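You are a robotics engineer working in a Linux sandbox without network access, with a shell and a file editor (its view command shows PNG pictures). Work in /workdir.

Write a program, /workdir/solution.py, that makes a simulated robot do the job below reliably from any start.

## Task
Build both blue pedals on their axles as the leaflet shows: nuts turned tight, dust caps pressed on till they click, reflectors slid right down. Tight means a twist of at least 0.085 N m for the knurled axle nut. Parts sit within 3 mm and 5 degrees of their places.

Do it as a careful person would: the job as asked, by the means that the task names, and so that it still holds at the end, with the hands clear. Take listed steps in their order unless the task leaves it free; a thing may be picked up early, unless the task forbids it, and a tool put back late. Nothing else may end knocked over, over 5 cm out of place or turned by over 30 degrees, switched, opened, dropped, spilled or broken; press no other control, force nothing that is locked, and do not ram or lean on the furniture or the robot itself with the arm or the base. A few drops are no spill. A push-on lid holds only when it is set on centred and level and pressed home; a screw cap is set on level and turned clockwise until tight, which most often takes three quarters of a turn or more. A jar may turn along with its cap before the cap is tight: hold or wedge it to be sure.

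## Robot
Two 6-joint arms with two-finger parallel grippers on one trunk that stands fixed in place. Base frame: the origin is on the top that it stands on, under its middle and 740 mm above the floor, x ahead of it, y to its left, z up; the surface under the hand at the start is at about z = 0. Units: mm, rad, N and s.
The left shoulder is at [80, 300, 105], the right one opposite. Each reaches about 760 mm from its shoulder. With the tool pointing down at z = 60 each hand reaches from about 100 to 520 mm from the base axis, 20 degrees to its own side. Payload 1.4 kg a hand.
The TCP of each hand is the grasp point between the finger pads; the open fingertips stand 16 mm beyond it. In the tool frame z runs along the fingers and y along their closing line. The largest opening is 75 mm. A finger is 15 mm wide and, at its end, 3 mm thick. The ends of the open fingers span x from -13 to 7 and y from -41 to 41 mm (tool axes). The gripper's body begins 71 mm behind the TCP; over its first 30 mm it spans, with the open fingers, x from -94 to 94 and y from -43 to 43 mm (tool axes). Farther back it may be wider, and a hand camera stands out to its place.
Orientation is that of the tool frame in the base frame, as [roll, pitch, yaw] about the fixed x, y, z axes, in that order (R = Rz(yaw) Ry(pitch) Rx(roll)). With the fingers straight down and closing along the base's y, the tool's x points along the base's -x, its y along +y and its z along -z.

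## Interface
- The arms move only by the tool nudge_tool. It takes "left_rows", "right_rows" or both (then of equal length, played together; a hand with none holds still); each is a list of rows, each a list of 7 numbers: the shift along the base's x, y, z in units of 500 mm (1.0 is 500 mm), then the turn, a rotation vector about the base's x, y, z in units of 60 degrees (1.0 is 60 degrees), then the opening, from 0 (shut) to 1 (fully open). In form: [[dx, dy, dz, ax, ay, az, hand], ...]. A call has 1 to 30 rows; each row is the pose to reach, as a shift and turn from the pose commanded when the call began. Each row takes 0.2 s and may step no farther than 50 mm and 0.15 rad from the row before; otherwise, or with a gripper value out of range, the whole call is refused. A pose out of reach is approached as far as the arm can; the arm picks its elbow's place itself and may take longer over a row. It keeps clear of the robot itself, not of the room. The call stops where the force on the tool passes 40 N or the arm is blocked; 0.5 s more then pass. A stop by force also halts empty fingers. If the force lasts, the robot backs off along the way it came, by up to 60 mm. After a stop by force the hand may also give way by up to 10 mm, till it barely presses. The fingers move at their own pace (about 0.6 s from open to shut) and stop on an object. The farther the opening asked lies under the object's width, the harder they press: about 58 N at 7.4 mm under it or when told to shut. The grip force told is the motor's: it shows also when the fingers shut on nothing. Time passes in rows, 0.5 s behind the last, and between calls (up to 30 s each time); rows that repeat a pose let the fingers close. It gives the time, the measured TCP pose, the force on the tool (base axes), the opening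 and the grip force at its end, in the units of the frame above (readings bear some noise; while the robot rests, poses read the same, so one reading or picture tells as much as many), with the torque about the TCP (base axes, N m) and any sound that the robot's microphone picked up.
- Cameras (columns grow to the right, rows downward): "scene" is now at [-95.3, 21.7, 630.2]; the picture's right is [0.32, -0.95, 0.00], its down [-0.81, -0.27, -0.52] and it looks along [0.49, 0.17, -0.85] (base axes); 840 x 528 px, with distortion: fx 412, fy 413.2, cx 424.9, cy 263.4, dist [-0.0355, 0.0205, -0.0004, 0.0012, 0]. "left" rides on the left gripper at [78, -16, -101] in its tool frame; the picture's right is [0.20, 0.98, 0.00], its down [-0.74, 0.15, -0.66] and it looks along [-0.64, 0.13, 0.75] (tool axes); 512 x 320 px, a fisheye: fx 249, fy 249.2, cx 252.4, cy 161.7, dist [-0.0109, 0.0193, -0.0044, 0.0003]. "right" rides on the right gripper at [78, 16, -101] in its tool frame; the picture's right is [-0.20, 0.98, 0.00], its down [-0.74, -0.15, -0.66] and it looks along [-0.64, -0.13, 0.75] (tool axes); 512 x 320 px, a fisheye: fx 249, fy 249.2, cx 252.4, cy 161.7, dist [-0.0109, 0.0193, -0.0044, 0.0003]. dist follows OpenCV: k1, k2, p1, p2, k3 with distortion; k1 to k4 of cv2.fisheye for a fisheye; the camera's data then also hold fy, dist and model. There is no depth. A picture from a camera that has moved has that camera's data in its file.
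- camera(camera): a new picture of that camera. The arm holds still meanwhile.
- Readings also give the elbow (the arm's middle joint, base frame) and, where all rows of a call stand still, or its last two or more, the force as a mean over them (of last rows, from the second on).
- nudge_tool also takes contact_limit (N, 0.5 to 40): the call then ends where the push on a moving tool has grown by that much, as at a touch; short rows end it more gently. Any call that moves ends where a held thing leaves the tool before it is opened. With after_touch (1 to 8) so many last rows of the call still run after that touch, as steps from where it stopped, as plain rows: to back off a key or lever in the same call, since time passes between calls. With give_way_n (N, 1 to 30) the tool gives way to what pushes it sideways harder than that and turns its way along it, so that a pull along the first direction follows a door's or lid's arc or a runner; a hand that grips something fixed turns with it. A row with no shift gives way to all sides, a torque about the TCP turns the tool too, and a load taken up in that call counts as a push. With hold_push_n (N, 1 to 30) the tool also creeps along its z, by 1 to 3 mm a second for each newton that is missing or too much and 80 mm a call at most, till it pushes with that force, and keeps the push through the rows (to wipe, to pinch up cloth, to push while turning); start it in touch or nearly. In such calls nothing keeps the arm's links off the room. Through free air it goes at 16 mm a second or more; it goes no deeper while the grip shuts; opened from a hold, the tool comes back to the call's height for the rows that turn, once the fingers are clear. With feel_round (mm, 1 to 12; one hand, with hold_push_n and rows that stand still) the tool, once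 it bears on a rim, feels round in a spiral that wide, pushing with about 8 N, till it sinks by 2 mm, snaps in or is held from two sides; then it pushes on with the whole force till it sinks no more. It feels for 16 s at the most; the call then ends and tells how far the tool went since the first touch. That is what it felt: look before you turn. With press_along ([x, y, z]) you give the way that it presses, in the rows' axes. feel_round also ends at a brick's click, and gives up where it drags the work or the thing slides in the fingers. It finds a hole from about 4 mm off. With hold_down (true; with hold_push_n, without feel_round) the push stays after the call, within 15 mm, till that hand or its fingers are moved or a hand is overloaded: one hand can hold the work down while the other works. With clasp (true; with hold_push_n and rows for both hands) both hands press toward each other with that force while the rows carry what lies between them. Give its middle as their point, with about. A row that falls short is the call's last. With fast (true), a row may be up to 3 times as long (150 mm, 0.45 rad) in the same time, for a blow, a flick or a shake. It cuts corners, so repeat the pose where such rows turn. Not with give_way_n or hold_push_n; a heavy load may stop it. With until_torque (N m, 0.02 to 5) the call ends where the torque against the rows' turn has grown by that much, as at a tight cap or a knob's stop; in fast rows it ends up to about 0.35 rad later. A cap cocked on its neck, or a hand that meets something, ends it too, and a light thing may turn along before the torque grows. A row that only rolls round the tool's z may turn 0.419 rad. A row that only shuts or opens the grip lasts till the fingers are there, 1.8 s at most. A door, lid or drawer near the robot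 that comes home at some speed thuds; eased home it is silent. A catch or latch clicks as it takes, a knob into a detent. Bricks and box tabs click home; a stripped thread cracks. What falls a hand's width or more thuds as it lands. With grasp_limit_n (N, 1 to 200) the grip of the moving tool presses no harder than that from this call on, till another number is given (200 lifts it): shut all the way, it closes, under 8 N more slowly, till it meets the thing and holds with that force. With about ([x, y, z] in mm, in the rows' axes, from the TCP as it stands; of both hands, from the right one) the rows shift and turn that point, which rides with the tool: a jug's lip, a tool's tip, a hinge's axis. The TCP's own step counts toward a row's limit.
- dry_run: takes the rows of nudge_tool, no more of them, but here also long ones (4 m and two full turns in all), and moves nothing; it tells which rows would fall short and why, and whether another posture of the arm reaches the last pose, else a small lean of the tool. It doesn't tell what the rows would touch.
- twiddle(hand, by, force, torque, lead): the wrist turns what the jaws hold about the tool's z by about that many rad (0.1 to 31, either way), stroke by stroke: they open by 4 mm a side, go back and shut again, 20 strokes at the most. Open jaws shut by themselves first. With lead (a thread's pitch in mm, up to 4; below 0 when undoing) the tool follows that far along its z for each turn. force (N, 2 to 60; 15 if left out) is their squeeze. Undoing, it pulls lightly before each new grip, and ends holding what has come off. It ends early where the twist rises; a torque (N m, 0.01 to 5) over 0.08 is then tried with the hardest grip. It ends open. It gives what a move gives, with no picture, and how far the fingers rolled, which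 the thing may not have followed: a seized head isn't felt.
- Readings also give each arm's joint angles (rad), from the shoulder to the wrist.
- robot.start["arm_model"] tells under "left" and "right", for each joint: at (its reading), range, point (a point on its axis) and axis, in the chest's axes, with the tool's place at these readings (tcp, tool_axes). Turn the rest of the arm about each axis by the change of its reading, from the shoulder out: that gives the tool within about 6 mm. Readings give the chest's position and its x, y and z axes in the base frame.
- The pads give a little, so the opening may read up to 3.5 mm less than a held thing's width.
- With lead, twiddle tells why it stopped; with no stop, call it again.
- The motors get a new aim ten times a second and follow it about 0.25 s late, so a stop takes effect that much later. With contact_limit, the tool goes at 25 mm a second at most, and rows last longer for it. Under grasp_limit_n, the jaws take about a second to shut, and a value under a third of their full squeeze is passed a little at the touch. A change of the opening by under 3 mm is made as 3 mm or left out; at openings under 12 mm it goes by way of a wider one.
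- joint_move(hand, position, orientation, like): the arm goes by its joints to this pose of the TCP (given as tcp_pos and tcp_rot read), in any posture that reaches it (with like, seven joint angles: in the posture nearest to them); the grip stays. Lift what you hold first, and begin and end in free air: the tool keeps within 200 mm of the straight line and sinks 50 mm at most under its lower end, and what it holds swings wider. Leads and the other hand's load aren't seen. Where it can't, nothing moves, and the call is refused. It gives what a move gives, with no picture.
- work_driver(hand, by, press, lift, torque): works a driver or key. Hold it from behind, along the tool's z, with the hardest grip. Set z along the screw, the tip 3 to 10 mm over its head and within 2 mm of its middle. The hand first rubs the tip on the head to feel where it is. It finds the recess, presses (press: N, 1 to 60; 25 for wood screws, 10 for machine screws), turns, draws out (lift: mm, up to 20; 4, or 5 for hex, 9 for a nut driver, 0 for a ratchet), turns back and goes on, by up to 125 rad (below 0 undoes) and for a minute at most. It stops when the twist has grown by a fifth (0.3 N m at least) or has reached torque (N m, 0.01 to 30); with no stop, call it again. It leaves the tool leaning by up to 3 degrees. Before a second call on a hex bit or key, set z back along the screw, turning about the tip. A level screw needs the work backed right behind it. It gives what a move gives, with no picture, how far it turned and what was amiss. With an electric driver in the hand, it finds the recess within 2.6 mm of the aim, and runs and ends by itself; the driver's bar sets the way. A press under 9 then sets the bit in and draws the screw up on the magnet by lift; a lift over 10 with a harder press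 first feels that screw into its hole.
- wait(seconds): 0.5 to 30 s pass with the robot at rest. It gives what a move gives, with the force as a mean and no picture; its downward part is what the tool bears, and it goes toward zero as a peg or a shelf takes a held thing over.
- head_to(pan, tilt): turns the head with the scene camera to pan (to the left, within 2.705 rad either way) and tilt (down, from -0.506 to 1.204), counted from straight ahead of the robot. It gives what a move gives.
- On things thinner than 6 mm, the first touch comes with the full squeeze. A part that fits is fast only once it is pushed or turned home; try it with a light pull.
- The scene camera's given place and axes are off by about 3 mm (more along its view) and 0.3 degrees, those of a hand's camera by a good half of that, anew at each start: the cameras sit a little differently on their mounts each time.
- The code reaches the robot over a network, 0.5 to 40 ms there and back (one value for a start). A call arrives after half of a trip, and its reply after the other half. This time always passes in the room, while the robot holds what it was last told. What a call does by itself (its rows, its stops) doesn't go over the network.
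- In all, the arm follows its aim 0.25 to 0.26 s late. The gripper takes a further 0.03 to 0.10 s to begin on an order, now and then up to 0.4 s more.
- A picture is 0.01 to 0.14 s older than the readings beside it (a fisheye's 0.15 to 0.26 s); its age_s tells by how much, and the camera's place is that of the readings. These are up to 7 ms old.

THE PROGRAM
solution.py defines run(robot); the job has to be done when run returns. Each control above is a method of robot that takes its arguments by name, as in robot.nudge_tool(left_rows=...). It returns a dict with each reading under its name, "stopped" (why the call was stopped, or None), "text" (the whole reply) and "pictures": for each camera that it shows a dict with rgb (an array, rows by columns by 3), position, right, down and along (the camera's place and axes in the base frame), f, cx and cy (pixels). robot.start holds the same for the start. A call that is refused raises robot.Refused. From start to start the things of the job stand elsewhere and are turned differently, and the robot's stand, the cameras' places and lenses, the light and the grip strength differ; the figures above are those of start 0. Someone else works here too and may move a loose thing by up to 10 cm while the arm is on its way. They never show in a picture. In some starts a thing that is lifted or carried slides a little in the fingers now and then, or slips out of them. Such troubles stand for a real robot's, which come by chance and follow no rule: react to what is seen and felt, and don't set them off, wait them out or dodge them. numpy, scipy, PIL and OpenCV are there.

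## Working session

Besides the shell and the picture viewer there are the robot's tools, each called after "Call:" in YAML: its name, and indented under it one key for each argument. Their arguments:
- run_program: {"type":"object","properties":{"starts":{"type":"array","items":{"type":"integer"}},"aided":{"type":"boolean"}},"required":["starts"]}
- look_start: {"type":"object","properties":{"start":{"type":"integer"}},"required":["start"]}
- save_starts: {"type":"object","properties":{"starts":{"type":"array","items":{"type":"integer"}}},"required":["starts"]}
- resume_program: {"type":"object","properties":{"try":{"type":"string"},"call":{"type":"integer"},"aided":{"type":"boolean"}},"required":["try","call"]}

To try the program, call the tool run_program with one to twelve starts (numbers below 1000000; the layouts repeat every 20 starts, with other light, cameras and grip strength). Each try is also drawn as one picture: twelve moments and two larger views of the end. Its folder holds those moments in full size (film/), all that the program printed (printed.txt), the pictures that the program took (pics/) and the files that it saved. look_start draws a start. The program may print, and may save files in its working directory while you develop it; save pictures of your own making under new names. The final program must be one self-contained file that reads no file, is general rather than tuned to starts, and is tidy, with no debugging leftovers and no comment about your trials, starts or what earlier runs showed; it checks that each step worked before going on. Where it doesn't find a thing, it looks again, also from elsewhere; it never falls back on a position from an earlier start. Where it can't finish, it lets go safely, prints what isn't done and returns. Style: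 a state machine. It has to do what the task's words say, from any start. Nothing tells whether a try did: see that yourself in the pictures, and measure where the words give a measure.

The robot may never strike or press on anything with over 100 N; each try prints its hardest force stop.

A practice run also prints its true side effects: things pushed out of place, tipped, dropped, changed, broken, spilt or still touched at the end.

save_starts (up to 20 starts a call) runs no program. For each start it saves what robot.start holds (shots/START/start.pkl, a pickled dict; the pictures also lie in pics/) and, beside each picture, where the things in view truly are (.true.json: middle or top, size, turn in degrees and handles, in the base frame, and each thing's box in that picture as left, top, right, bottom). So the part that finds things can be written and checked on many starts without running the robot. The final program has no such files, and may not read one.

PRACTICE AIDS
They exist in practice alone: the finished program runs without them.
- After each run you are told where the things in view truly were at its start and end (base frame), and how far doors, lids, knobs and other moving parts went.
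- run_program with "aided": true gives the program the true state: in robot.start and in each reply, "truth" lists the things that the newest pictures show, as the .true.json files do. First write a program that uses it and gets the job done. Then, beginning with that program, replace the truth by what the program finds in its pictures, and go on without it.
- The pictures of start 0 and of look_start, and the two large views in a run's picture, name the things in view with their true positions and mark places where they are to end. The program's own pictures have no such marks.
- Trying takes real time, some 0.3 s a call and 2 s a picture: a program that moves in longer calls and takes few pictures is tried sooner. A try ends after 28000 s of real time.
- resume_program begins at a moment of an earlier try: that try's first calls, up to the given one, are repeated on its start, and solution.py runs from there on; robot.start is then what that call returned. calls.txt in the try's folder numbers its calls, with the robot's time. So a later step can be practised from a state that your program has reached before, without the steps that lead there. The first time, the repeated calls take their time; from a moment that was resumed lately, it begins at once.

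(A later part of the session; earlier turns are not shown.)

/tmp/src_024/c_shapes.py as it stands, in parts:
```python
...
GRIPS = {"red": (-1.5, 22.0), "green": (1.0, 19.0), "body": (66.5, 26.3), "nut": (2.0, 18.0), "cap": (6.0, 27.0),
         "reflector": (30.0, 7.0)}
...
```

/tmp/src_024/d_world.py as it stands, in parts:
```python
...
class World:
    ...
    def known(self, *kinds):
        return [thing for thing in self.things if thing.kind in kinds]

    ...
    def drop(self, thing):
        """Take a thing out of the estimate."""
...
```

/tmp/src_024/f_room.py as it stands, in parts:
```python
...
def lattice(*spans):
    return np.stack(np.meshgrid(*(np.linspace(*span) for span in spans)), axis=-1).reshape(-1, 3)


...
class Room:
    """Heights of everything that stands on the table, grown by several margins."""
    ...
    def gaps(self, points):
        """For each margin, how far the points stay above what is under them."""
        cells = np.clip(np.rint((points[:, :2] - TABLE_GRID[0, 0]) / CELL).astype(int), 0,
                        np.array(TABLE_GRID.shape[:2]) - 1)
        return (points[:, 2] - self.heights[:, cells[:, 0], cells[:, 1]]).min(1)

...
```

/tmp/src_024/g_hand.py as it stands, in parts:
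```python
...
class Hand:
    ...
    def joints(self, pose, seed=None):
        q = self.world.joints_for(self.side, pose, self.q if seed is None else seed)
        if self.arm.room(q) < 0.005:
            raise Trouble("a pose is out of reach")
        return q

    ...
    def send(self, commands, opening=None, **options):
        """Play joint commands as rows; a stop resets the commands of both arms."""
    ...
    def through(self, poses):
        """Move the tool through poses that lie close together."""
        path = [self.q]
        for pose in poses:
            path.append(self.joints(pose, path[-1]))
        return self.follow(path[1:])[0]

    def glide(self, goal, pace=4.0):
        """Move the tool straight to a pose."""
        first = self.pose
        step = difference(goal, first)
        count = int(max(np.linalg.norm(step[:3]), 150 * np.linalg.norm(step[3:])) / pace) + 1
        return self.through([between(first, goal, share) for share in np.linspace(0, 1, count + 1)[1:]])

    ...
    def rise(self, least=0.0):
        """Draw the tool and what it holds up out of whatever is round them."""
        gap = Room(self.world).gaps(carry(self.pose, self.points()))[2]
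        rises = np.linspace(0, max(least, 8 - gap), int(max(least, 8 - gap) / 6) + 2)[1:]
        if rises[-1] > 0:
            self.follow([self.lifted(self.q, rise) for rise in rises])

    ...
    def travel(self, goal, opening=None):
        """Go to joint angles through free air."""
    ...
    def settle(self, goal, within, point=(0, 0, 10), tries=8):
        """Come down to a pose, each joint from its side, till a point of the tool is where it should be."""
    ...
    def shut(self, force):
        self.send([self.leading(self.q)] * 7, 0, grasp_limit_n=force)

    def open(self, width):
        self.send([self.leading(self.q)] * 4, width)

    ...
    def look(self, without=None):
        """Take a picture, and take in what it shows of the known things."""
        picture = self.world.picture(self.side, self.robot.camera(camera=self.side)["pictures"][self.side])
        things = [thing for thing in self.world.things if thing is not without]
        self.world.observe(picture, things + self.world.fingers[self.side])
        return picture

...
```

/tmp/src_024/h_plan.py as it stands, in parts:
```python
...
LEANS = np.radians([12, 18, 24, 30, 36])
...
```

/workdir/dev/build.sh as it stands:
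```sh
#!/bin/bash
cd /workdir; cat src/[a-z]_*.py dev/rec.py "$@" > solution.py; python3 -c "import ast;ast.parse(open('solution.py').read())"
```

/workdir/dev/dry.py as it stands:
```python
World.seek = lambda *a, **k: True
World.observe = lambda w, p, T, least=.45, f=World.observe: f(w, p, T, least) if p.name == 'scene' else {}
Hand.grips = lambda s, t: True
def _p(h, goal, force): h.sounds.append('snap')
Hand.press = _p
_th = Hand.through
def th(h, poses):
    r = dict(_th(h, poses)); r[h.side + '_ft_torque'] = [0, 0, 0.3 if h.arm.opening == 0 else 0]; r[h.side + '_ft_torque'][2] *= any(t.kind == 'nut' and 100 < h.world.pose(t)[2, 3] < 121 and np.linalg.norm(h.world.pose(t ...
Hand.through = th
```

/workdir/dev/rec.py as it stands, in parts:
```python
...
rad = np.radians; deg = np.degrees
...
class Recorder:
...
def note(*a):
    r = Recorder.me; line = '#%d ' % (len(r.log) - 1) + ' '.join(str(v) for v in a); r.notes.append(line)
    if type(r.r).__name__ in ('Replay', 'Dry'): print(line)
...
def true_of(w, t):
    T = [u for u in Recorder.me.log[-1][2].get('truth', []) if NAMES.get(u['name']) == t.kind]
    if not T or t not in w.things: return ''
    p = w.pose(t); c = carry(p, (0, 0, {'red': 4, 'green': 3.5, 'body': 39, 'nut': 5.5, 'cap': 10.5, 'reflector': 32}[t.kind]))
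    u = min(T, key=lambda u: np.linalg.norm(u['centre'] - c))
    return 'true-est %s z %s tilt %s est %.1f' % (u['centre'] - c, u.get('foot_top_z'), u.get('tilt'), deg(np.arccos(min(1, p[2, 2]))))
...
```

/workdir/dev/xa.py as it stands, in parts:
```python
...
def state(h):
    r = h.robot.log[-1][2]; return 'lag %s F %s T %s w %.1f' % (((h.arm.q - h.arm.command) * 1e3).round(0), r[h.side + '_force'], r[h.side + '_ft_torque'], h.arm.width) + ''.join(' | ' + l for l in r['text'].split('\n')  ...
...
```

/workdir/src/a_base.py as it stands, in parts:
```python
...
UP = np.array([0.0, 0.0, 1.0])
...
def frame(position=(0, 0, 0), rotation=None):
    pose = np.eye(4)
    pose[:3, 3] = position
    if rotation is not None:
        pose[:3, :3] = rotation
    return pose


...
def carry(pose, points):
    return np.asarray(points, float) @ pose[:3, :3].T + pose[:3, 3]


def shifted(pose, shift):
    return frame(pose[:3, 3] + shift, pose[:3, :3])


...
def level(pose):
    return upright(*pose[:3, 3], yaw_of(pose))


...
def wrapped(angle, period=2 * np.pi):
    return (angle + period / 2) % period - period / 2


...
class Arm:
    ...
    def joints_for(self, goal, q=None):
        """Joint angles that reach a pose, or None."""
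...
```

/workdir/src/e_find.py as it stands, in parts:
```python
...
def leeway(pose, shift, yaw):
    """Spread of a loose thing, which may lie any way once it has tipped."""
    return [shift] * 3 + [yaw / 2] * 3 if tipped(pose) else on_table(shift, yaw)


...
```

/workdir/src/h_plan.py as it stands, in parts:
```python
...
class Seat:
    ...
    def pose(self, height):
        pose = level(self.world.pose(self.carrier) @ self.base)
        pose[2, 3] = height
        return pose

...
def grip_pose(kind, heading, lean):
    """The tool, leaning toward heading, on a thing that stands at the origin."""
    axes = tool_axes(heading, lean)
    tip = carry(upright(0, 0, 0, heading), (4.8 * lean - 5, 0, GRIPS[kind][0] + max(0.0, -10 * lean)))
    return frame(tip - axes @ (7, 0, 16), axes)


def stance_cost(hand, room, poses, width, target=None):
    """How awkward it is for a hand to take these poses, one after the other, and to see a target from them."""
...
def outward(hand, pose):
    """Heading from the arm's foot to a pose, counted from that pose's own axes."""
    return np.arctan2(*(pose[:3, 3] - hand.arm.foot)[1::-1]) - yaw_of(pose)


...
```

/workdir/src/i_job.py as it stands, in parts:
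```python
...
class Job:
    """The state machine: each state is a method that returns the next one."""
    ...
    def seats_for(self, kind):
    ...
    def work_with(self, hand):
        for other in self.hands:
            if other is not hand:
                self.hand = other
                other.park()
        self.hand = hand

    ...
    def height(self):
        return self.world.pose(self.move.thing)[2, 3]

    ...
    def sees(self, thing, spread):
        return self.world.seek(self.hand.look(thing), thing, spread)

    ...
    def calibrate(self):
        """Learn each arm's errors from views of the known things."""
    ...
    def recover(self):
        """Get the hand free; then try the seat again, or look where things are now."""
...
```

```bash
cd /workdir; export OMP_NUM_THREADS=1 OPENBLAS_NUM_THREADS=1; grep -n "getcwd\|environ" dev/*.py | head; cat > dev/z1.py <<'E'

GRIPS['collar'] = (10.0, 26.3)
def until(job, state, name):
    while state.__name__ != name: state = state()
    return state
def knock(job, thing, rng):
    w = job.world; room = Room(w, [thing]); P = level(w.pose(thing)); best = (np.inf,)
    for sign in (-1, 1):
        area = carry(P, lattice((-43, 43, 20), (14 * sign, 95 * sign, 20), (1.5, 1.5, 1)))
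        busy = 5 * (room.gaps(area)[0] < 0)
        for hand, lean, hd in product(job.hands, LEANS[:3], rad([0, 30, -30])):
            poses = [P @ frame((0, sign * y, z)) @ grip_pose('body', outward(hand, P) + hd, lean) for y, z in ((-30, 40), (-30, 3), (12, 3), (12, 40))]
            c = stance_cost(hand, room, poses, 0) + busy + rng.random()
            if c < best[0]: best = c, hand, poses
    if len(best) == 1: return
    _, hand, poses = best; job.work_with(hand); hand.travel(hand.joints(poses[0], w.joints_for(hand.side, poses[0])), 0); hand.look()
    for p in poses[1:]: hand.glide(p)
    w.drop(thing); note('KNOCKED', P[:3, 3], best[0])
def truths(job):
    return [(u['centre'], u.get('tilt')) for u in Recorder.me.log[-1][2].get('truth', []) if u['name'] == 'pedal body']
def main(robot):
    job = Job(robot); w = job.world; rng = np.random.default_rng(int(robot.start['pictures']['scene']['rgb'].sum()))
    until(job, job.unfold, 'choose'); job.calibrate(); job.steps = ['body']
    for thing in w.known('body'):
      try:
        knock(job, thing, rng); job.seats_for('body')
        until(job, job.survey, 'choose')
        for t in w.known('body'): note('FOUND', carry(w.pose(t), (0, 0, 39)), w.pose(t)[:3, 2] * 100, true_of(w, t))
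        for t in w.known('body'):
            P = w.pose(t)
            if P[2, 2] > 0.5: continue
            room = Room(w, [t]); base = lambda: shifted(level(w.pose(t) @ frame((0, 0, 76.5))), -UP * 14)
            opts = [(stance_cost(h, room, [shifted(base() @ grip_pose('collar', hd, lean), UP * r) for r in (0, 40, 90)], 38) + lean, h, hd, lean) for h, hd, lean in product(job.hands, rad([90, -90]), LEANS[:3]) if abs(wrapped(hd - outward(h, P))) < 1.8]
            c, h, hd, lean = min(opts, key=lambda o: o[0]); note('GRIP', c, h.side, deg(hd), deg(lean), 'top out' if (base()[:3, :3] @ (np.cos(hd), np.sin(hd), 0)) @ P[:3, 2] > 0 else 'top in')
            if np.isinf(c): continue
            at = lambda r: shifted(base() @ grip_pose('collar', hd, lean), UP * r)
            job.work_with(h); h.travel(h.joints(at(45), w.joints_for(h.side, at(0))), 38); job.sees(t, leeway(P, 3, 0.1))
            h.settle(at(23), 0.7); job.sees(t, leeway(P, 2, 0.05)); h.glide(at(0)); h.glide(at(0))
            F = float(rng.choice([1, 2, 3, 5, 8])); h.shut(F); h.shut(F); h.look(t); note('SHUT', F, h.arm.width, h.arm.grip, truths(job)); top = at(0); w.drop(t)
            for r in (25, 50, 70, 85):
                h.glide(shifted(top, UP * r), 3); h.look(); note('UP', r, h.arm.width, h.arm.grip, h.pose[:3, 3], truths(job))
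            for _ in range(3):
                robot.wait(seconds=6); h.look(); note('WAIT', Recorder.me.log[-1][2].get(h.side + '_width'), truths(job))
            h.glide(shifted(top, UP * 58), 3); h.open(40); h.rise(40); h.look(); note('DOWN', truths(job))
      except Trouble as e:
        note('XX', e); job.hand.held = None; job.recover()
E
dev/build.sh dev/z1.py; timeout 300 python3 dev/sim.py 0 dev/z1.py | tail -8
```

```text
dev/e1.py:3:    print(os.getcwd())
dev/k4.py:2:VAR=os.environ.get('VAR','0')
dev/replay.py:4:run=sys.argv[1]; g={}; exec(compile(open(os.environ.get('SRC',run+'/solution.py')).read(),'solution.py','exec'),g)
dev/sim.py:28:                for m in M[1:]: s.go(a,g['frame'](T[:3,3]+m[:3]*500,g['turn'](m[3:6]*np.pi/3)@T[:3,:3])); s.w[h]=max(m[6]*75,float(os.environ.get('W',20)))
dev/snap.py:6:    os.environ['N']=run.split('start')[1]
dev/y1.py:50:    n = int(os.getcwd().split('start')[-1]) if 'start' in os.getcwd() else int(os.environ['N']); job = Job(robot); until(job, job.unfold, 'choose'); job.calibrate(); job.choose.__func__.__name__
#96    glide to z 86.9 miss [-0.1 -0.  -0. ] F [-0.2, 0.6, -1.1] w 20.0
#97    glide to z 86.9 miss [-0.  0. -0.] F [-0.2, 0.6, -1.1] w 20.0
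#98    glide to z 123.9 miss [-0.1 -0.2  0. ] F [-0.2, 0.6, -1.1] w 20.0
#98 KNOCKED [167.4 219.8   0. ] 1.072510209681909
#98 == survey 
#102 FOUND [ 259.2 -202.8   39. ] [ -0.   0. 100.] 
#102 FOUND [167.4 219.9  39. ] [ -0.   0. 100.] 
dry run ok, dry_run calls 64
```

```bash
cd /workdir; export OMP_NUM_THREADS=1 OPENBLAS_NUM_THREADS=1; cat > dev/z2.py <<'E'

main1 = main
def main(robot):
    n = int(os.getcwd().split('start')[-1].split('/')[0]) if 'start' in os.getcwd() else int(os.environ['N'])
    if n < 1000: return main1(robot)
    job = Job(robot); w = job.world; until(job, job.unfold, 'choose'); job.calibrate()
    for k in ('red', 'body', 'green', 'nut'): job.seats[k] = job.seats_for(k)[n % 2:][:1]
    job.steps = job.steps[:4]; until(job, job.choose, 'finish')
    _, nut, seat, hand, lean, first, last = job.move
    tool = lambda hd, r=0: seat.pose(job.height() + r) @ grip_pose('nut', hd, lean)
    tw = lambda r: r[hand.side + '_ft_torque'][2]
    swing = lambda a, b, r=0: hand.through([tool(a + (b - a) * s, r) for s in np.linspace(0, 1, int(abs(b - a) / 0.09) + 2)[1:]])
    hand.glide(tool(last)); swing(last, first)
    hand.shut(40); hs = np.arange(first, last, -rad(4)); note('STEPS 40', [tw(swing(a, b)) for a, b in zip(hs, hs[1:])]); hand.open(28); at = hs[-1]
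    for force, r in ((40, 0), (60, 0), (40, -2)):
        out = []
        for e in rad(np.arange(0, 41, 5)):
            swing(at, last + e + rad(40), r); hand.shut(force); a = swing(last + e + rad(40), last + e, r); b = hand.send([hand.arm.command] * 8); out.append((tw(a), tw(b), hand.arm.width, a[hand.side + '_force'])); hand.open(28); at = last + e
        note('ENDS', force, r, '\n   ' + '\n   '.join(map(str, out)))
    hand.rise(20)
import os
E
dev/build.sh dev/z1.py dev/z2.py; N=1005 timeout 300 python3 dev/sim.py 5 dev/z1.py dev/z2.py | tail -4
```

```text
   (0.3, 0.0, 20.0, [-0.1, 0.9, -0.8])
   (0.3, 0.0, 20.0, [-0.1, 0.9, -0.8])
   (0.3, 0.0, 20.0, [-0.1, 0.9, -0.8])
dry run ok, dry_run calls 232
```

Call:
run_program:
  starts: [160,161,162,163,165,166,167,168,169,1005,1019,1011]
  aided: true

```text
start 160: the program ran to its end; ended at 94 s after 96 calls; force stops 0; side effects: none; picture: runs/026_start160/film.png
truly, at the start (base frame, mm): large red bearing middle [256.0, 127.0, 17.0], turned -90.0 degrees; pedal body middle [165.0, 217.0, 39.0], turned 153.0 degrees; small green bearing middle [256.0, 182.0, 17.0], turned -90.0 degrees; pedal reflector middle [255.0, 71.0, 37.0], turned -90.0 degrees; pedal reflector middle [255.0, 35.0, 37.0], turned -90.0 degrees; large red bearing middle [254.0, -93.0, 17.0], turned -90.0 degrees; pedal body middle [258.0, -205.0, 39.0], turned 177.0 degrees; small green bearing middle [253.0, -148.0, 17.0], turned -90.0 degrees; pedal reflector middle [255.0, -1.0, 37.0], turned -90.0 degrees; pedal reflector middle [254.0, -37.0, 37.0], turned -90.0 degrees; knurled axle nut middle [448.0, 201.0, 6.0], turned 96.0 degrees; pedal dust cap middle [286.0, 262.0, 11.0], turned 53.0 degrees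; knurled axle nut middle [427.0, -150.0, 6.0], turned 131.0 degrees; pedal dust cap middle [476.0, -131.0, 11.0], turned 128.0 degrees; arbor spacer middle [425.0, -300.0, 6.0], turned -90.0 degrees; arbor spacer middle [315.0, -400.0, 77.0], turned -90.0 degrees
truly, at the end (base frame, mm): large red bearing middle [256.0, 127.0, 17.0], turned -90.0 degrees; pedal body middle [165.0, 218.0, 39.0], turned 153.0 degrees; small green bearing middle [256.0, 182.0, 17.0], turned -90.0 degrees; pedal reflector middle [255.0, 71.0, 37.0], turned -90.0 degrees; pedal reflector middle [255.0, 35.0, 37.0], turned -90.0 degrees; large red bearing middle [254.0, -93.0, 17.0], turned -90.0 degrees; pedal body middle [258.0, -205.0, 39.0], turned 177.0 degrees; small green bearing middle [253.0, -148.0, 17.0], turned -90.0 degrees; pedal reflector middle [255.0, -1.0, 37.0], turned -90.0 degrees; pedal reflector middle [254.0, -37.0, 37.0], turned -90.0 degrees; knurled axle nut middle [448.0, 201.0, 6.0], turned 96.0 degrees; pedal dust cap middle [286.0, 262.0, 11.0], turned 53.0 degrees; knurled axle nut middle [427.0, -150.0, 6.0], turned 131.0 degrees; pedal dust cap middle [476.0, -131.0, 11.0], turned 128.0 degrees; arbor spacer middle [315.0, -400.0, 77.0], turned -90.0 degrees; steel wire wheel middle [315.0, -400.0, 65.0], turned -90.0 degrees
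real 111 s, cpu 15 s

start 161: the program ran to its end; ended at 184 s after 146 calls; force stops 1, the hardest at 40 N; side effects: none; picture: runs/026_start161/film.png
truly, at the start (base frame, mm): large red bearing middle [271.0, 241.0, 17.0], turned -84.0 degrees; pedal body middle [163.0, 111.0, 39.0], turned 89.0 degrees; small green bearing middle [265.0, 296.0, 17.0], turned -84.0 degrees; pedal reflector middle [277.0, 185.0, 37.0], turned -84.0 degrees; pedal reflector middle [280.0, 150.0, 37.0], turned -84.0 degrees; large red bearing middle [294.0, 22.0, 17.0], turned -84.0 degrees; pedal body middle [438.0, -101.0, 39.0], turned -144.0 degrees; small green bearing middle [300.0, -32.0, 17.0], turned -84.0 degrees; pedal reflector middle [284.0, 114.0, 37.0], turned -84.0 degrees; pedal reflector middle [288.0, 78.0, 37.0], turned -84.0 degrees; knurled axle nut middle [451.0, 222.0, 6.0], turned -172.0 degrees; pedal dust cap middle [542.0, 293.0, 11.0], turned 55.0 degrees; knurled axle nut middle [312.0, -100.0, 6.0], turned 65.0 degrees; pedal dust cap middle [255.0, -91.0, 11.0], turned 18.0 degrees; arbor spacer middle [425.0, -300.0, 6.0], turned -90.0 degrees; arbor spacer middle [315.0, -400.0, 77.0], turned -90.0 degrees
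truly, at the end (base frame, mm): large red bearing middle [271.0, 241.0, 17.0], turned -84.0 degrees; pedal body middle [111.0, 110.0, 14.0], turned 93.0 degrees; small green bearing middle [265.0, 296.0, 17.0], turned -84.0 degrees; pedal reflector middle [277.0, 185.0, 37.0], turned -84.0 degrees; pedal reflector middle [280.0, 150.0, 37.0], turned -84.0 degrees; large red bearing middle [294.0, 22.0, 17.0], turned -84.0 degrees; pedal body middle [438.0, -101.0, 39.0], turned -144.0 degrees; small green bearing middle [300.0, -32.0, 17.0], turned -84.0 degrees; pedal reflector middle [284.0, 114.0, 37.0], turned -84.0 degrees; pedal reflector middle [288.0, 78.0, 37.0], turned -84.0 degrees; knurled axle nut middle [451.0, 222.0, 6.0], turned -172.0 degrees; pedal dust cap middle [542.0, 293.0, 11.0], turned 55.0 degrees; knurled axle nut middle [312.0, -100.0, 6.0], turned 65.0 degrees; pedal dust cap middle [255.0, -91.0, 11.0], turned 18.0 degrees; arbor spacer middle [315.0, -400.0, 77.0], turned -90.0 degrees; steel wire wheel middle [315.0, -400.0, 65.0], turned -90.0 degrees
real 225 s, cpu 47 s

start 162: the program ran to its end; ended at 147 s after 56 calls; force stops 0; side effects: none; picture: runs/026_start162/film.png
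truly, at the start (base frame, mm): large red bearing middle [220.0, 19.0, 17.0], turned -89.0 degrees; pedal body middle [402.0, 55.0, 39.0], turned -89.0 degrees; small green bearing middle [219.0, 74.0, 17.0], turned -89.0 degrees; pedal reflector middle [220.0, -37.0, 37.0], turned -89.0 degrees; pedal reflector middle [221.0, -73.0, 37.0], turned -89.0 degrees; large red bearing middle [222.0, -201.0, 17.0], turned -89.0 degrees; pedal body middle [275.0, -112.0, 39.0], turned -89.0 degrees; small green bearing middle [222.0, -256.0, 17.0], turned -89.0 degrees; pedal reflector middle [221.0, -109.0, 37.0], turned -89.0 degrees; pedal reflector middle [221.0, -145.0, 37.0], turned -89.0 degrees; knurled axle nut middle [401.0, 133.0, 6.0], turned -113.0 degrees; pedal dust cap middle [218.0, 201.0, 11.0], turned -8.0 degrees; knurled axle nut middle [402.0, -73.0, 6.0], turned 93.0 degrees; pedal dust cap middle [426.0, -179.0, 11.0], turned 125.0 degrees; arbor spacer middle [375.0, -400.0, 6.0], turned -90.0 degrees; folded grey shorts middle [306.0, 410.0, 24.0], turned -89.0 degrees
truly, at the end (base frame, mm): large red bearing middle [220.0, 19.0, 17.0], turned -89.0 degrees; pedal body middle [432.0, 57.0, 14.0], turned -88.0 degrees; small green bearing middle [219.0, 74.0, 17.0], turned -89.0 degrees; pedal reflector middle [220.0, -37.0, 37.0], turned -89.0 degrees; pedal reflector middle [221.0, -73.0, 37.0], turned -89.0 degrees; large red bearing middle [222.0, -201.0, 17.0], turned -89.0 degrees; pedal body middle [275.0, -112.0, 39.0], turned -89.0 degrees; small green bearing middle [222.0, -256.0, 17.0], turned -89.0 degrees; pedal reflector middle [221.0, -109.0, 37.0], turned -89.0 degrees; pedal reflector middle [221.0, -145.0, 37.0], turned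 -89.0 degrees; knurled axle nut middle [401.0, 133.0, 6.0], turned -113.0 degrees; pedal dust cap middle [218.0, 201.0, 11.0], turned -8.0 degrees; knurled axle nut middle [402.0, -73.0, 6.0], turned 93.0 degrees; pedal dust cap middle [426.0, -179.0, 11.0], turned 125.0 degrees; arbor spacer middle [265.0, -500.0, 77.0], turned -90.0 degrees; folded grey shorts middle [306.0, 410.0, 24.0], turned -89.0 degrees
real 165 s, cpu 31 s

start 163: the program ran to its end; ended at 87 s after 38 calls; force stops 0; side effects: none; picture: runs/026_start163/film.png
truly, at the start (base frame, mm): large red bearing middle [238.0, 171.0, 17.0], turned -96.0 degrees; pedal body middle [417.0, 227.0, 39.0], turned 175.0 degrees; small green bearing middle [243.0, 226.0, 17.0], turned -96.0 degrees; pedal reflector middle [232.0, 116.0, 37.0], turned -96.0 degrees; pedal reflector middle [228.0, 80.0, 37.0], turned -96.0 degrees; large red bearing middle [215.0, -48.0, 17.0], turned -96.0 degrees; pedal body middle [394.0, -179.0, 39.0], turned -5.0 degrees; small green bearing middle [209.0, -102.0, 17.0], turned -96.0 degrees; pedal reflector middle [224.0, 44.0, 37.0], turned -96.0 degrees; pedal reflector middle [221.0, 8.0, 37.0], turned -96.0 degrees; knurled axle nut middle [317.0, 46.0, 6.0], turned -163.0 degrees; pedal dust cap middle [318.0, 266.0, 11.0], turned 82.0 degrees; knurled axle nut middle [443.0, -134.0, 6.0], turned 12.0 degrees; pedal dust cap middle [278.0, -174.0, 11.0], turned -47.0 degrees; arbor spacer middle [425.0, -300.0, 6.0], turned -90.0 degrees; arbor spacer middle [315.0, -400.0, 77.0], turned -90.0 degrees
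truly, at the end (base frame, mm): large red bearing middle [238.0, 171.0, 17.0], turned -96.0 degrees; pedal body middle [417.0, 227.0, 39.0], turned 175.0 degrees; small green bearing middle [243.0, 226.0, 17.0], turned -96.0 degrees; pedal reflector middle [232.0, 116.0, 37.0], turned -96.0 degrees; pedal reflector middle [228.0, 80.0, 37.0], turned -96.0 degrees; large red bearing middle [215.0, -48.0, 17.0], turned -96.0 degrees; pedal body middle [395.0, -176.0, 39.0], turned -5.0 degrees; small green bearing middle [209.0, -102.0, 17.0], turned -96.0 degrees; pedal reflector middle [224.0, 44.0, 37.0], turned -96.0 degrees; pedal reflector middle [221.0, 8.0, 37.0], turned -96.0 degrees; knurled axle nut middle [317.0, 46.0, 6.0], turned -163.0 degrees; pedal dust cap middle [318.0, 266.0, 11.0], turned 82.0 degrees; knurled axle nut middle [443.0, -134.0, 6.0], turned 12.0 degrees; pedal dust cap middle [278.0, -174.0, 11.0], turned -47.0 degrees; arbor spacer middle [315.0, -400.0, 77.0], turned -90.0 degrees; steel wire wheel middle [315.0, -400.0, 65.0], turned -90.0 degrees
real 101 s, cpu 14 s

start 165: the program ran to its end; ended at 91 s after 38 calls; force stops 0; side effects: none; picture: runs/026_start165/film.png
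truly, at the start (base frame, mm): large red bearing middle [230.0, 217.0, 17.0], turned -93.0 degrees; pedal body middle [468.0, 91.0, 39.0], turned -155.0 degrees; small green bearing middle [233.0, 272.0, 17.0], turned -93.0 degrees; pedal reflector middle [228.0, 161.0, 37.0], turned -93.0 degrees; pedal reflector middle [226.0, 125.0, 37.0], turned -93.0 degrees; large red bearing middle [219.0, -2.0, 17.0], turned -93.0 degrees; pedal body middle [406.0, -166.0, 39.0], turned -52.0 degrees; small green bearing middle [216.0, -57.0, 17.0], turned -93.0 degrees; pedal reflector middle [224.0, 89.0, 37.0], turned -93.0 degrees; pedal reflector middle [222.0, 53.0, 37.0], turned -93.0 degrees; knurled axle nut middle [440.0, 251.0, 6.0], turned -178.0 degrees; pedal dust cap middle [305.0, 193.0, 11.0], turned -166.0 degrees; knurled axle nut middle [426.0, -65.0, 6.0], turned -126.0 degrees; pedal dust cap middle [289.0, -80.0, 11.0], turned -128.0 degrees; arbor spacer middle [315.0, -350.0, 77.0], turned -90.0 degrees; steel wire wheel middle [315.0, -350.0, 65.0], turned -90.0 degrees
truly, at the end (base frame, mm): large red bearing middle [230.0, 217.0, 17.0], turned -93.0 degrees; pedal body middle [468.0, 91.0, 39.0], turned -155.0 degrees; small green bearing middle [233.0, 272.0, 17.0], turned -93.0 degrees; pedal reflector middle [228.0, 161.0, 37.0], turned -93.0 degrees; pedal reflector middle [226.0, 125.0, 37.0], turned -93.0 degrees; large red bearing middle [219.0, -2.0, 17.0], turned -93.0 degrees; pedal body middle [406.0, -166.0, 39.0], turned -52.0 degrees; small green bearing middle [216.0, -57.0, 17.0], turned -93.0 degrees; pedal reflector middle [224.0, 89.0, 37.0], turned -93.0 degrees; pedal reflector middle [222.0, 53.0, 37.0], turned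 -93.0 degrees; knurled axle nut middle [440.0, 251.0, 6.0], turned -178.0 degrees; pedal dust cap middle [305.0, 193.0, 11.0], turned -166.0 degrees; knurled axle nut middle [426.0, -65.0, 6.0], turned -126.0 degrees; pedal dust cap middle [289.0, -80.0, 11.0], turned -128.0 degrees; arbor spacer middle [315.0, -350.0, 77.0], turned -90.0 degrees; steel wire wheel middle [315.0, -350.0, 65.0], turned -90.0 degrees
real 108 s, cpu 16 s

start 166: the program ran to its end; ended at 172 s after 72 calls; force stops 0; side effects: none; picture: runs/026_start166/film.png
truly, at the start (base frame, mm): large red bearing middle [228.0, 97.0, 17.0], turned -87.0 degrees; pedal body middle [428.0, 277.0, 39.0], turned 56.0 degrees; small green bearing middle [226.0, 152.0, 17.0], turned -87.0 degrees; pedal reflector middle [231.0, 42.0, 37.0], turned -87.0 degrees; pedal reflector middle [233.0, 6.0, 37.0], turned -87.0 degrees; large red bearing middle [240.0, -122.0, 17.0], turned -87.0 degrees; pedal body middle [453.0, -119.0, 39.0], turned -66.0 degrees; small green bearing middle [242.0, -177.0, 17.0], turned -87.0 degrees; pedal reflector middle [235.0, -30.0, 37.0], turned -87.0 degrees; pedal reflector middle [237.0, -66.0, 37.0], turned -87.0 degrees; knurled axle nut middle [303.0, 172.0, 6.0], turned 70.0 degrees; pedal dust cap middle [271.0, 229.0, 11.0], turned 82.0 degrees; knurled axle nut middle [296.0, -125.0, 6.0], turned 122.0 degrees; pedal dust cap middle [371.0, -184.0, 11.0], turned -100.0 degrees; arbor spacer middle [425.0, -300.0, 6.0], turned -90.0 degrees; arbor spacer middle [315.0, -400.0, 77.0], turned -90.0 degrees
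truly, at the end (base frame, mm): large red bearing middle [228.0, 97.0, 17.0], turned -87.0 degrees; pedal body middle [481.0, 255.0, 14.0], turned 71.0 degrees; small green bearing middle [226.0, 152.0, 17.0], turned -87.0 degrees; pedal reflector middle [231.0, 42.0, 37.0], turned -87.0 degrees; pedal reflector middle [233.0, 6.0, 37.0], turned -87.0 degrees; large red bearing middle [240.0, -122.0, 17.0], turned -87.0 degrees; pedal body middle [465.0, -105.0, 14.0], turned -83.0 degrees; small green bearing middle [242.0, -177.0, 17.0], turned -87.0 degrees; pedal reflector middle [235.0, -30.0, 37.0], turned -87.0 degrees; pedal reflector middle [237.0, -66.0, 37.0], turned -87.0 degrees; knurled axle nut middle [303.0, 172.0, 6.0], turned 70.0 degrees; pedal dust cap middle [271.0, 229.0, 11.0], turned 82.0 degrees; knurled axle nut middle [296.0, -125.0, 6.0], turned 122.0 degrees; pedal dust cap middle [371.0, -184.0, 11.0], turned -100.0 degrees; arbor spacer middle [315.0, -400.0, 77.0], turned -90.0 degrees; steel wire wheel middle [315.0, -400.0, 65.0], turned -90.0 degrees
real 203 s, cpu 45 s

start 167: the program ran to its end; ended at 232 s after 231 calls; force stops 0; side effects: none; picture: runs/026_start167/film.png
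truly, at the start (base frame, mm): large red bearing middle [260.0, 165.0, 17.0], turned -92.0 degrees; pedal body middle [297.0, 309.0, 39.0], turned 172.0 degrees; small green bearing middle [263.0, 220.0, 17.0], turned -92.0 degrees; pedal reflector middle [258.0, 109.0, 37.0], turned -92.0 degrees; pedal reflector middle [256.0, 73.0, 37.0], turned -92.0 degrees; large red bearing middle [251.0, -55.0, 17.0], turned -92.0 degrees; pedal body middle [126.0, -37.0, 39.0], turned 31.0 degrees; small green bearing middle [248.0, -110.0, 17.0], turned -92.0 degrees; pedal reflector middle [255.0, 37.0, 37.0], turned -92.0 degrees; pedal reflector middle [253.0, 1.0, 37.0], turned -92.0 degrees; knurled axle nut middle [418.0, 235.0, 6.0], turned -111.0 degrees; pedal dust cap middle [432.0, 278.0, 11.0], turned 13.0 degrees; knurled axle nut middle [390.0, -173.0, 6.0], turned -178.0 degrees; pedal dust cap middle [346.0, -248.0, 11.0], turned -48.0 degrees; arbor spacer middle [425.0, -300.0, 6.0], turned -90.0 degrees; arbor spacer middle [315.0, -400.0, 77.0], turned -90.0 degrees
truly, at the end (base frame, mm): large red bearing middle [260.0, 165.0, 17.0], turned -92.0 degrees; pedal body middle [297.0, 309.0, 39.0], turned 172.0 degrees; small green bearing middle [263.0, 220.0, 17.0], turned -92.0 degrees; pedal reflector middle [258.0, 109.0, 37.0], turned -92.0 degrees; pedal reflector middle [256.0, 73.0, 37.0], turned -92.0 degrees; large red bearing middle [251.0, -55.0, 17.0], turned -92.0 degrees; pedal body middle [155.0, -123.0, 39.0], turned 30.0 degrees; small green bearing middle [248.0, -110.0, 17.0], turned -92.0 degrees; pedal reflector middle [255.0, 37.0, 37.0], turned -92.0 degrees; pedal reflector middle [253.0, 1.0, 37.0], turned -92.0 degrees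; knurled axle nut middle [418.0, 235.0, 6.0], turned -111.0 degrees; pedal dust cap middle [432.0, 278.0, 11.0], turned 13.0 degrees; knurled axle nut middle [390.0, -173.0, 6.0], turned -178.0 degrees; pedal dust cap middle [346.0, -248.0, 11.0], turned -48.0 degrees; arbor spacer middle [315.0, -400.0, 77.0], turned -90.0 degrees; steel wire wheel middle [315.0, -400.0, 65.0], turned -90.0 degrees
real 269 s, cpu 38 s

start 168: the program ran to its end; ended at 142 s after 56 calls; force stops 0; side effects: none; picture: runs/026_start168/film.png
truly, at the start (base frame, mm): large red bearing middle [243.0, 135.0, 17.0], turned -94.0 degrees; pedal body middle [414.0, 300.0, 39.0], turned -17.0 degrees; small green bearing middle [247.0, 190.0, 17.0], turned -94.0 degrees; pedal reflector middle [238.0, 80.0, 37.0], turned -94.0 degrees; pedal reflector middle [236.0, 44.0, 37.0], turned -94.0 degrees; large red bearing middle [226.0, -84.0, 17.0], turned -94.0 degrees; pedal body middle [476.0, -3.0, 39.0], turned 76.0 degrees; small green bearing middle [221.0, -139.0, 17.0], turned -94.0 degrees; pedal reflector middle [233.0, 8.0, 37.0], turned -94.0 degrees; pedal reflector middle [230.0, -28.0, 37.0], turned -94.0 degrees; knurled axle nut middle [310.0, 168.0, 6.0], turned 152.0 degrees; pedal dust cap middle [224.0, 258.0, 11.0], turned -106.0 degrees; knurled axle nut middle [334.0, -105.0, 6.0], turned 29.0 degrees; pedal dust cap middle [385.0, -162.0, 11.0], turned 117.0 degrees; arbor spacer middle [425.0, -300.0, 6.0], turned -90.0 degrees; arbor spacer middle [315.0, -400.0, 77.0], turned -90.0 degrees
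truly, at the end (base frame, mm): large red bearing middle [243.0, 135.0, 17.0], turned -94.0 degrees; pedal body middle [413.0, 300.0, 39.0], turned -17.0 degrees; small green bearing middle [247.0, 190.0, 17.0], turned -94.0 degrees; pedal reflector middle [238.0, 80.0, 37.0], turned -94.0 degrees; pedal reflector middle [236.0, 44.0, 37.0], turned -94.0 degrees; large red bearing middle [226.0, -84.0, 17.0], turned -94.0 degrees; pedal body middle [510.0, -11.0, 35.0], turned 83.0 degrees; small green bearing middle [221.0, -139.0, 17.0], turned -94.0 degrees; pedal reflector middle [233.0, 8.0, 37.0], turned -94.0 degrees; pedal reflector middle [230.0, -28.0, 37.0], turned -94.0 degrees; knurled axle nut middle [310.0, 168.0, 6.0], turned 152.0 degrees; pedal dust cap middle [224.0, 258.0, 11.0], turned -106.0 degrees; knurled axle nut middle [334.0, -105.0, 6.0], turned 29.0 degrees; pedal dust cap middle [385.0, -162.0, 11.0], turned 117.0 degrees; arbor spacer middle [315.0, -400.0, 77.0], turned -90.0 degrees; steel wire wheel middle [315.0, -400.0, 65.0], turned -90.0 degrees
real 158 s, cpu 31 s

start 169: the program ran to its end; ended at 253 s after 104 calls; force stops 0; side effects: none; picture: runs/026_start169/film.png
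truly, at the start (base frame, mm): large red bearing middle [204.0, 181.0, 17.0], turned -92.0 degrees; pedal body middle [418.0, 260.0, 39.0], turned -46.0 degrees; small green bearing middle [205.0, 236.0, 17.0], turned -92.0 degrees; pedal reflector middle [202.0, 125.0, 37.0], turned -92.0 degrees; pedal reflector middle [201.0, 89.0, 37.0], turned -92.0 degrees; large red bearing middle [196.0, -39.0, 17.0], turned -92.0 degrees; pedal body middle [402.0, -138.0, 39.0], turned 177.0 degrees; small green bearing middle [195.0, -94.0, 17.0], turned -92.0 degrees; pedal reflector middle [199.0, 53.0, 37.0], turned -92.0 degrees; pedal reflector middle [198.0, 17.0, 37.0], turned -92.0 degrees; knurled axle nut middle [270.0, 233.0, 6.0], turned 134.0 degrees; pedal dust cap middle [376.0, 358.0, 11.0], turned 71.0 degrees; knurled axle nut middle [303.0, -58.0, 6.0], turned -6.0 degrees; pedal dust cap middle [317.0, -157.0, 11.0], turned 69.0 degrees; stripping disc middle [375.0, -330.0, 7.0], turned -90.0 degrees; arbor spacer middle [375.0, -250.0, 6.0], turned -90.0 degrees
truly, at the end (base frame, mm): large red bearing middle [204.0, 181.0, 17.0], turned -92.0 degrees; pedal body middle [435.0, 296.0, 14.0], turned -63.0 degrees; small green bearing middle [205.0, 236.0, 17.0], turned -92.0 degrees; pedal reflector middle [202.0, 125.0, 37.0], turned -92.0 degrees; pedal reflector middle [201.0, 89.0, 37.0], turned -92.0 degrees; large red bearing middle [196.0, -39.0, 17.0], turned -92.0 degrees; pedal body middle [423.0, -51.0, 39.0], turned 168.0 degrees; small green bearing middle [195.0, -94.0, 17.0], turned -92.0 degrees; pedal reflector middle [199.0, 53.0, 37.0], turned -92.0 degrees; pedal reflector middle [198.0, 17.0, 37.0], turned -92.0 degrees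; knurled axle nut middle [270.0, 233.0, 6.0], turned 134.0 degrees; pedal dust cap middle [376.0, 358.0, 11.0], turned 71.0 degrees; knurled axle nut middle [303.0, -58.0, 6.0], turned -6.0 degrees; pedal dust cap middle [317.0, -157.0, 11.0], turned 69.0 degrees; arbor spacer middle [265.0, -350.0, 77.0], turned -90.0 degrees; steel wire wheel middle [265.0, -350.0, 65.0], turned -90.0 degrees
real 297 s, cpu 60 s

start 1005: the program ran to its end; ended at 1070 s after 661 calls; force stops 0; side effects: none; picture: runs/026_start1005/film.png
truly, at the start (base frame, mm): large red bearing middle [230.0, 217.0, 17.0], turned -93.0 degrees; pedal body middle [468.0, 91.0, 39.0], turned -155.0 degrees; small green bearing middle [233.0, 272.0, 17.0], turned -93.0 degrees; pedal reflector middle [228.0, 161.0, 37.0], turned -93.0 degrees; pedal reflector middle [226.0, 125.0, 37.0], turned -93.0 degrees; large red bearing middle [219.0, -2.0, 17.0], turned -93.0 degrees; pedal body middle [406.0, -166.0, 39.0], turned -52.0 degrees; small green bearing middle [216.0, -57.0, 17.0], turned -93.0 degrees; pedal reflector middle [224.0, 89.0, 37.0], turned -93.0 degrees; pedal reflector middle [222.0, 53.0, 37.0], turned -93.0 degrees; knurled axle nut middle [440.0, 251.0, 6.0], turned -178.0 degrees; pedal dust cap middle [305.0, 193.0, 11.0], turned -166.0 degrees; knurled axle nut middle [426.0, -65.0, 6.0], turned -126.0 degrees; pedal dust cap middle [289.0, -80.0, 11.0], turned -128.0 degrees; arbor spacer middle [315.0, -350.0, 77.0], turned -90.0 degrees; steel wire wheel middle [315.0, -350.0, 65.0], turned -90.0 degrees
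truly, at the end (base frame, mm): large red bearing middle [230.0, 217.0, 17.0], turned -93.0 degrees; pedal body middle [385.0, 180.0, 76.0], turned -92.0 degrees; small green bearing middle [233.0, 272.0, 17.0], turned -93.0 degrees; pedal reflector middle [227.0, 161.0, 37.0], turned -93.0 degrees; pedal reflector middle [226.0, 126.0, 37.0], turned -93.0 degrees; pedal body middle [406.0, -166.0, 39.0], turned -52.0 degrees; small green bearing middle [385.0, 180.0, 116.0], turned 154.0 degrees; pedal reflector middle [224.0, 90.0, 37.0], turned -93.0 degrees; pedal reflector middle [222.0, 54.0, 37.0], turned -93.0 degrees; knurled axle nut middle [385.0, 180.0, 125.0], turned 175.0 degrees; pedal dust cap middle [305.0, 193.0, 11.0], turned -166.0 degrees; knurled axle nut middle [426.0, -65.0, 6.0], turned -126.0 degrees; pedal dust cap middle [289.0, -80.0, 11.0], turned -128.0 degrees; arbor spacer middle [315.0, -350.0, 77.0], turned -90.0 degrees; steel wire wheel middle [315.0, -350.0, 65.0], turned -90.0 degrees; pedal parts board middle [225.0, 108.0, 12.0], turned -93.0 degrees
real 1194 s, cpu 44 s

start 1019: the program ran to its end; ended at 1115 s after 669 calls; force stops 0; side effects: none; picture: runs/026_start1019/film.png
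truly, at the start (base frame, mm): large red bearing middle [246.0, 214.0, 17.0], turned -87.0 degrees; pedal body middle [452.0, 145.0, 39.0], turned -87.0 degrees; small green bearing middle [243.0, 269.0, 17.0], turned -87.0 degrees; pedal reflector middle [250.0, 158.0, 37.0], turned -87.0 degrees; pedal reflector middle [252.0, 122.0, 37.0], turned -87.0 degrees; large red bearing middle [259.0, -6.0, 17.0], turned -87.0 degrees; pedal body middle [180.0, -127.0, 39.0], turned -81.0 degrees; small green bearing middle [262.0, -61.0, 17.0], turned -87.0 degrees; pedal reflector middle [254.0, 86.0, 37.0], turned -87.0 degrees; pedal reflector middle [256.0, 50.0, 37.0], turned -87.0 degrees; knurled axle nut middle [320.0, 101.0, 6.0], turned 83.0 degrees; pedal dust cap middle [408.0, 273.0, 11.0], turned 64.0 degrees; knurled axle nut middle [307.0, 45.0, 6.0], turned 104.0 degrees; pedal dust cap middle [413.0, -211.0, 11.0], turned -154.0 degrees; arbor spacer middle [425.0, -300.0, 6.0], turned -90.0 degrees; arbor spacer middle [315.0, -400.0, 77.0], turned -90.0 degrees
truly, at the end (base frame, mm): large red bearing middle [246.0, 214.0, 17.0], turned -87.0 degrees; pedal body middle [452.0, 145.0, 39.0], turned -87.0 degrees; small green bearing middle [243.0, 269.0, 17.0], turned -87.0 degrees; pedal reflector middle [250.0, 158.0, 37.0], turned -87.0 degrees; pedal reflector middle [252.0, 122.0, 37.0], turned -87.0 degrees; pedal body middle [385.0, 130.0, 76.0], turned -91.0 degrees; small green bearing middle [385.0, 130.0, 116.0], turned -49.0 degrees; pedal reflector middle [254.0, 86.0, 37.0], turned -87.0 degrees; pedal reflector middle [256.0, 50.0, 37.0], turned -87.0 degrees; knurled axle nut middle [320.0, 101.0, 6.0], turned 83.0 degrees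; pedal dust cap middle [408.0, 273.0, 11.0], turned 64.0 degrees; knurled axle nut middle [385.0, 130.0, 125.0], turned 105.0 degrees; pedal dust cap middle [413.0, -211.0, 11.0], turned -154.0 degrees; arbor spacer middle [315.0, -400.0, 77.0], turned -90.0 degrees; steel wire wheel middle [315.0, -400.0, 65.0], turned -90.0 degrees; pedal parts board middle [253.0, 104.0, 12.0], turned -87.0 degrees
real 1197 s, cpu 40 s

start 1011: the program ran to its end; ended at 1065 s after 825 calls; force stops 0; side effects: none; picture: runs/026_start1011/film.png
truly, at the start (base frame, mm): large red bearing middle [170.0, 31.0, 17.0], turned -90.0 degrees; pedal body middle [397.0, 156.0, 39.0], turned 141.0 degrees; small green bearing middle [170.0, 86.0, 17.0], turned -90.0 degrees; pedal reflector middle [170.0, -25.0, 37.0], turned -90.0 degrees; pedal reflector middle [169.0, -61.0, 37.0], turned -90.0 degrees; large red bearing middle [169.0, -189.0, 17.0], turned -90.0 degrees; pedal body middle [430.0, -193.0, 39.0], turned 107.0 degrees; small green bearing middle [168.0, -244.0, 17.0], turned -90.0 degrees; pedal reflector middle [169.0, -97.0, 37.0], turned -90.0 degrees; pedal reflector middle [169.0, -133.0, 37.0], turned -90.0 degrees; knurled axle nut middle [235.0, 78.0, 6.0], turned -49.0 degrees; pedal dust cap middle [254.0, 165.0, 11.0], turned -165.0 degrees; knurled axle nut middle [260.0, -176.0, 6.0], turned 147.0 degrees; pedal dust cap middle [327.0, -272.0, 11.0], turned -169.0 degrees; arbor spacer middle [375.0, -400.0, 6.0], turned -90.0 degrees; folded grey shorts middle [306.0, 410.0, 24.0], turned -89.0 degrees
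truly, at the end (base frame, mm): pedal body middle [335.0, 30.0, 76.0], turned 88.0 degrees; small green bearing middle [335.0, 30.0, 116.0], turned -79.0 degrees; pedal reflector middle [170.0, -25.0, 37.0], turned -90.0 degrees; pedal reflector middle [169.0, -61.0, 37.0], turned -90.0 degrees; large red bearing middle [169.0, -189.0, 17.0], turned -90.0 degrees; pedal body middle [430.0, -193.0, 39.0], turned 107.0 degrees; small green bearing middle [168.0, -244.0, 17.0], turned -90.0 degrees; pedal reflector middle [169.0, -97.0, 37.0], turned -90.0 degrees; pedal reflector middle [169.0, -133.0, 37.0], turned -90.0 degrees; knurled axle nut middle [335.0, 30.0, 125.0], turned -54.0 degrees; pedal dust cap middle [254.0, 165.0, 11.0], turned -165.0 degrees; knurled axle nut middle [260.0, -176.0, 6.0], turned 147.0 degrees; pedal dust cap middle [327.0, -272.0, 11.0], turned -169.0 degrees; arbor spacer middle [265.0, -500.0, 77.0], turned -90.0 degrees; steel wire wheel middle [265.0, -500.0, 65.0], turned -90.0 degrees; arbor spacer middle [375.0, -400.0, 6.0], turned -90.0 degrees
real 1115 s, cpu 41 s
```

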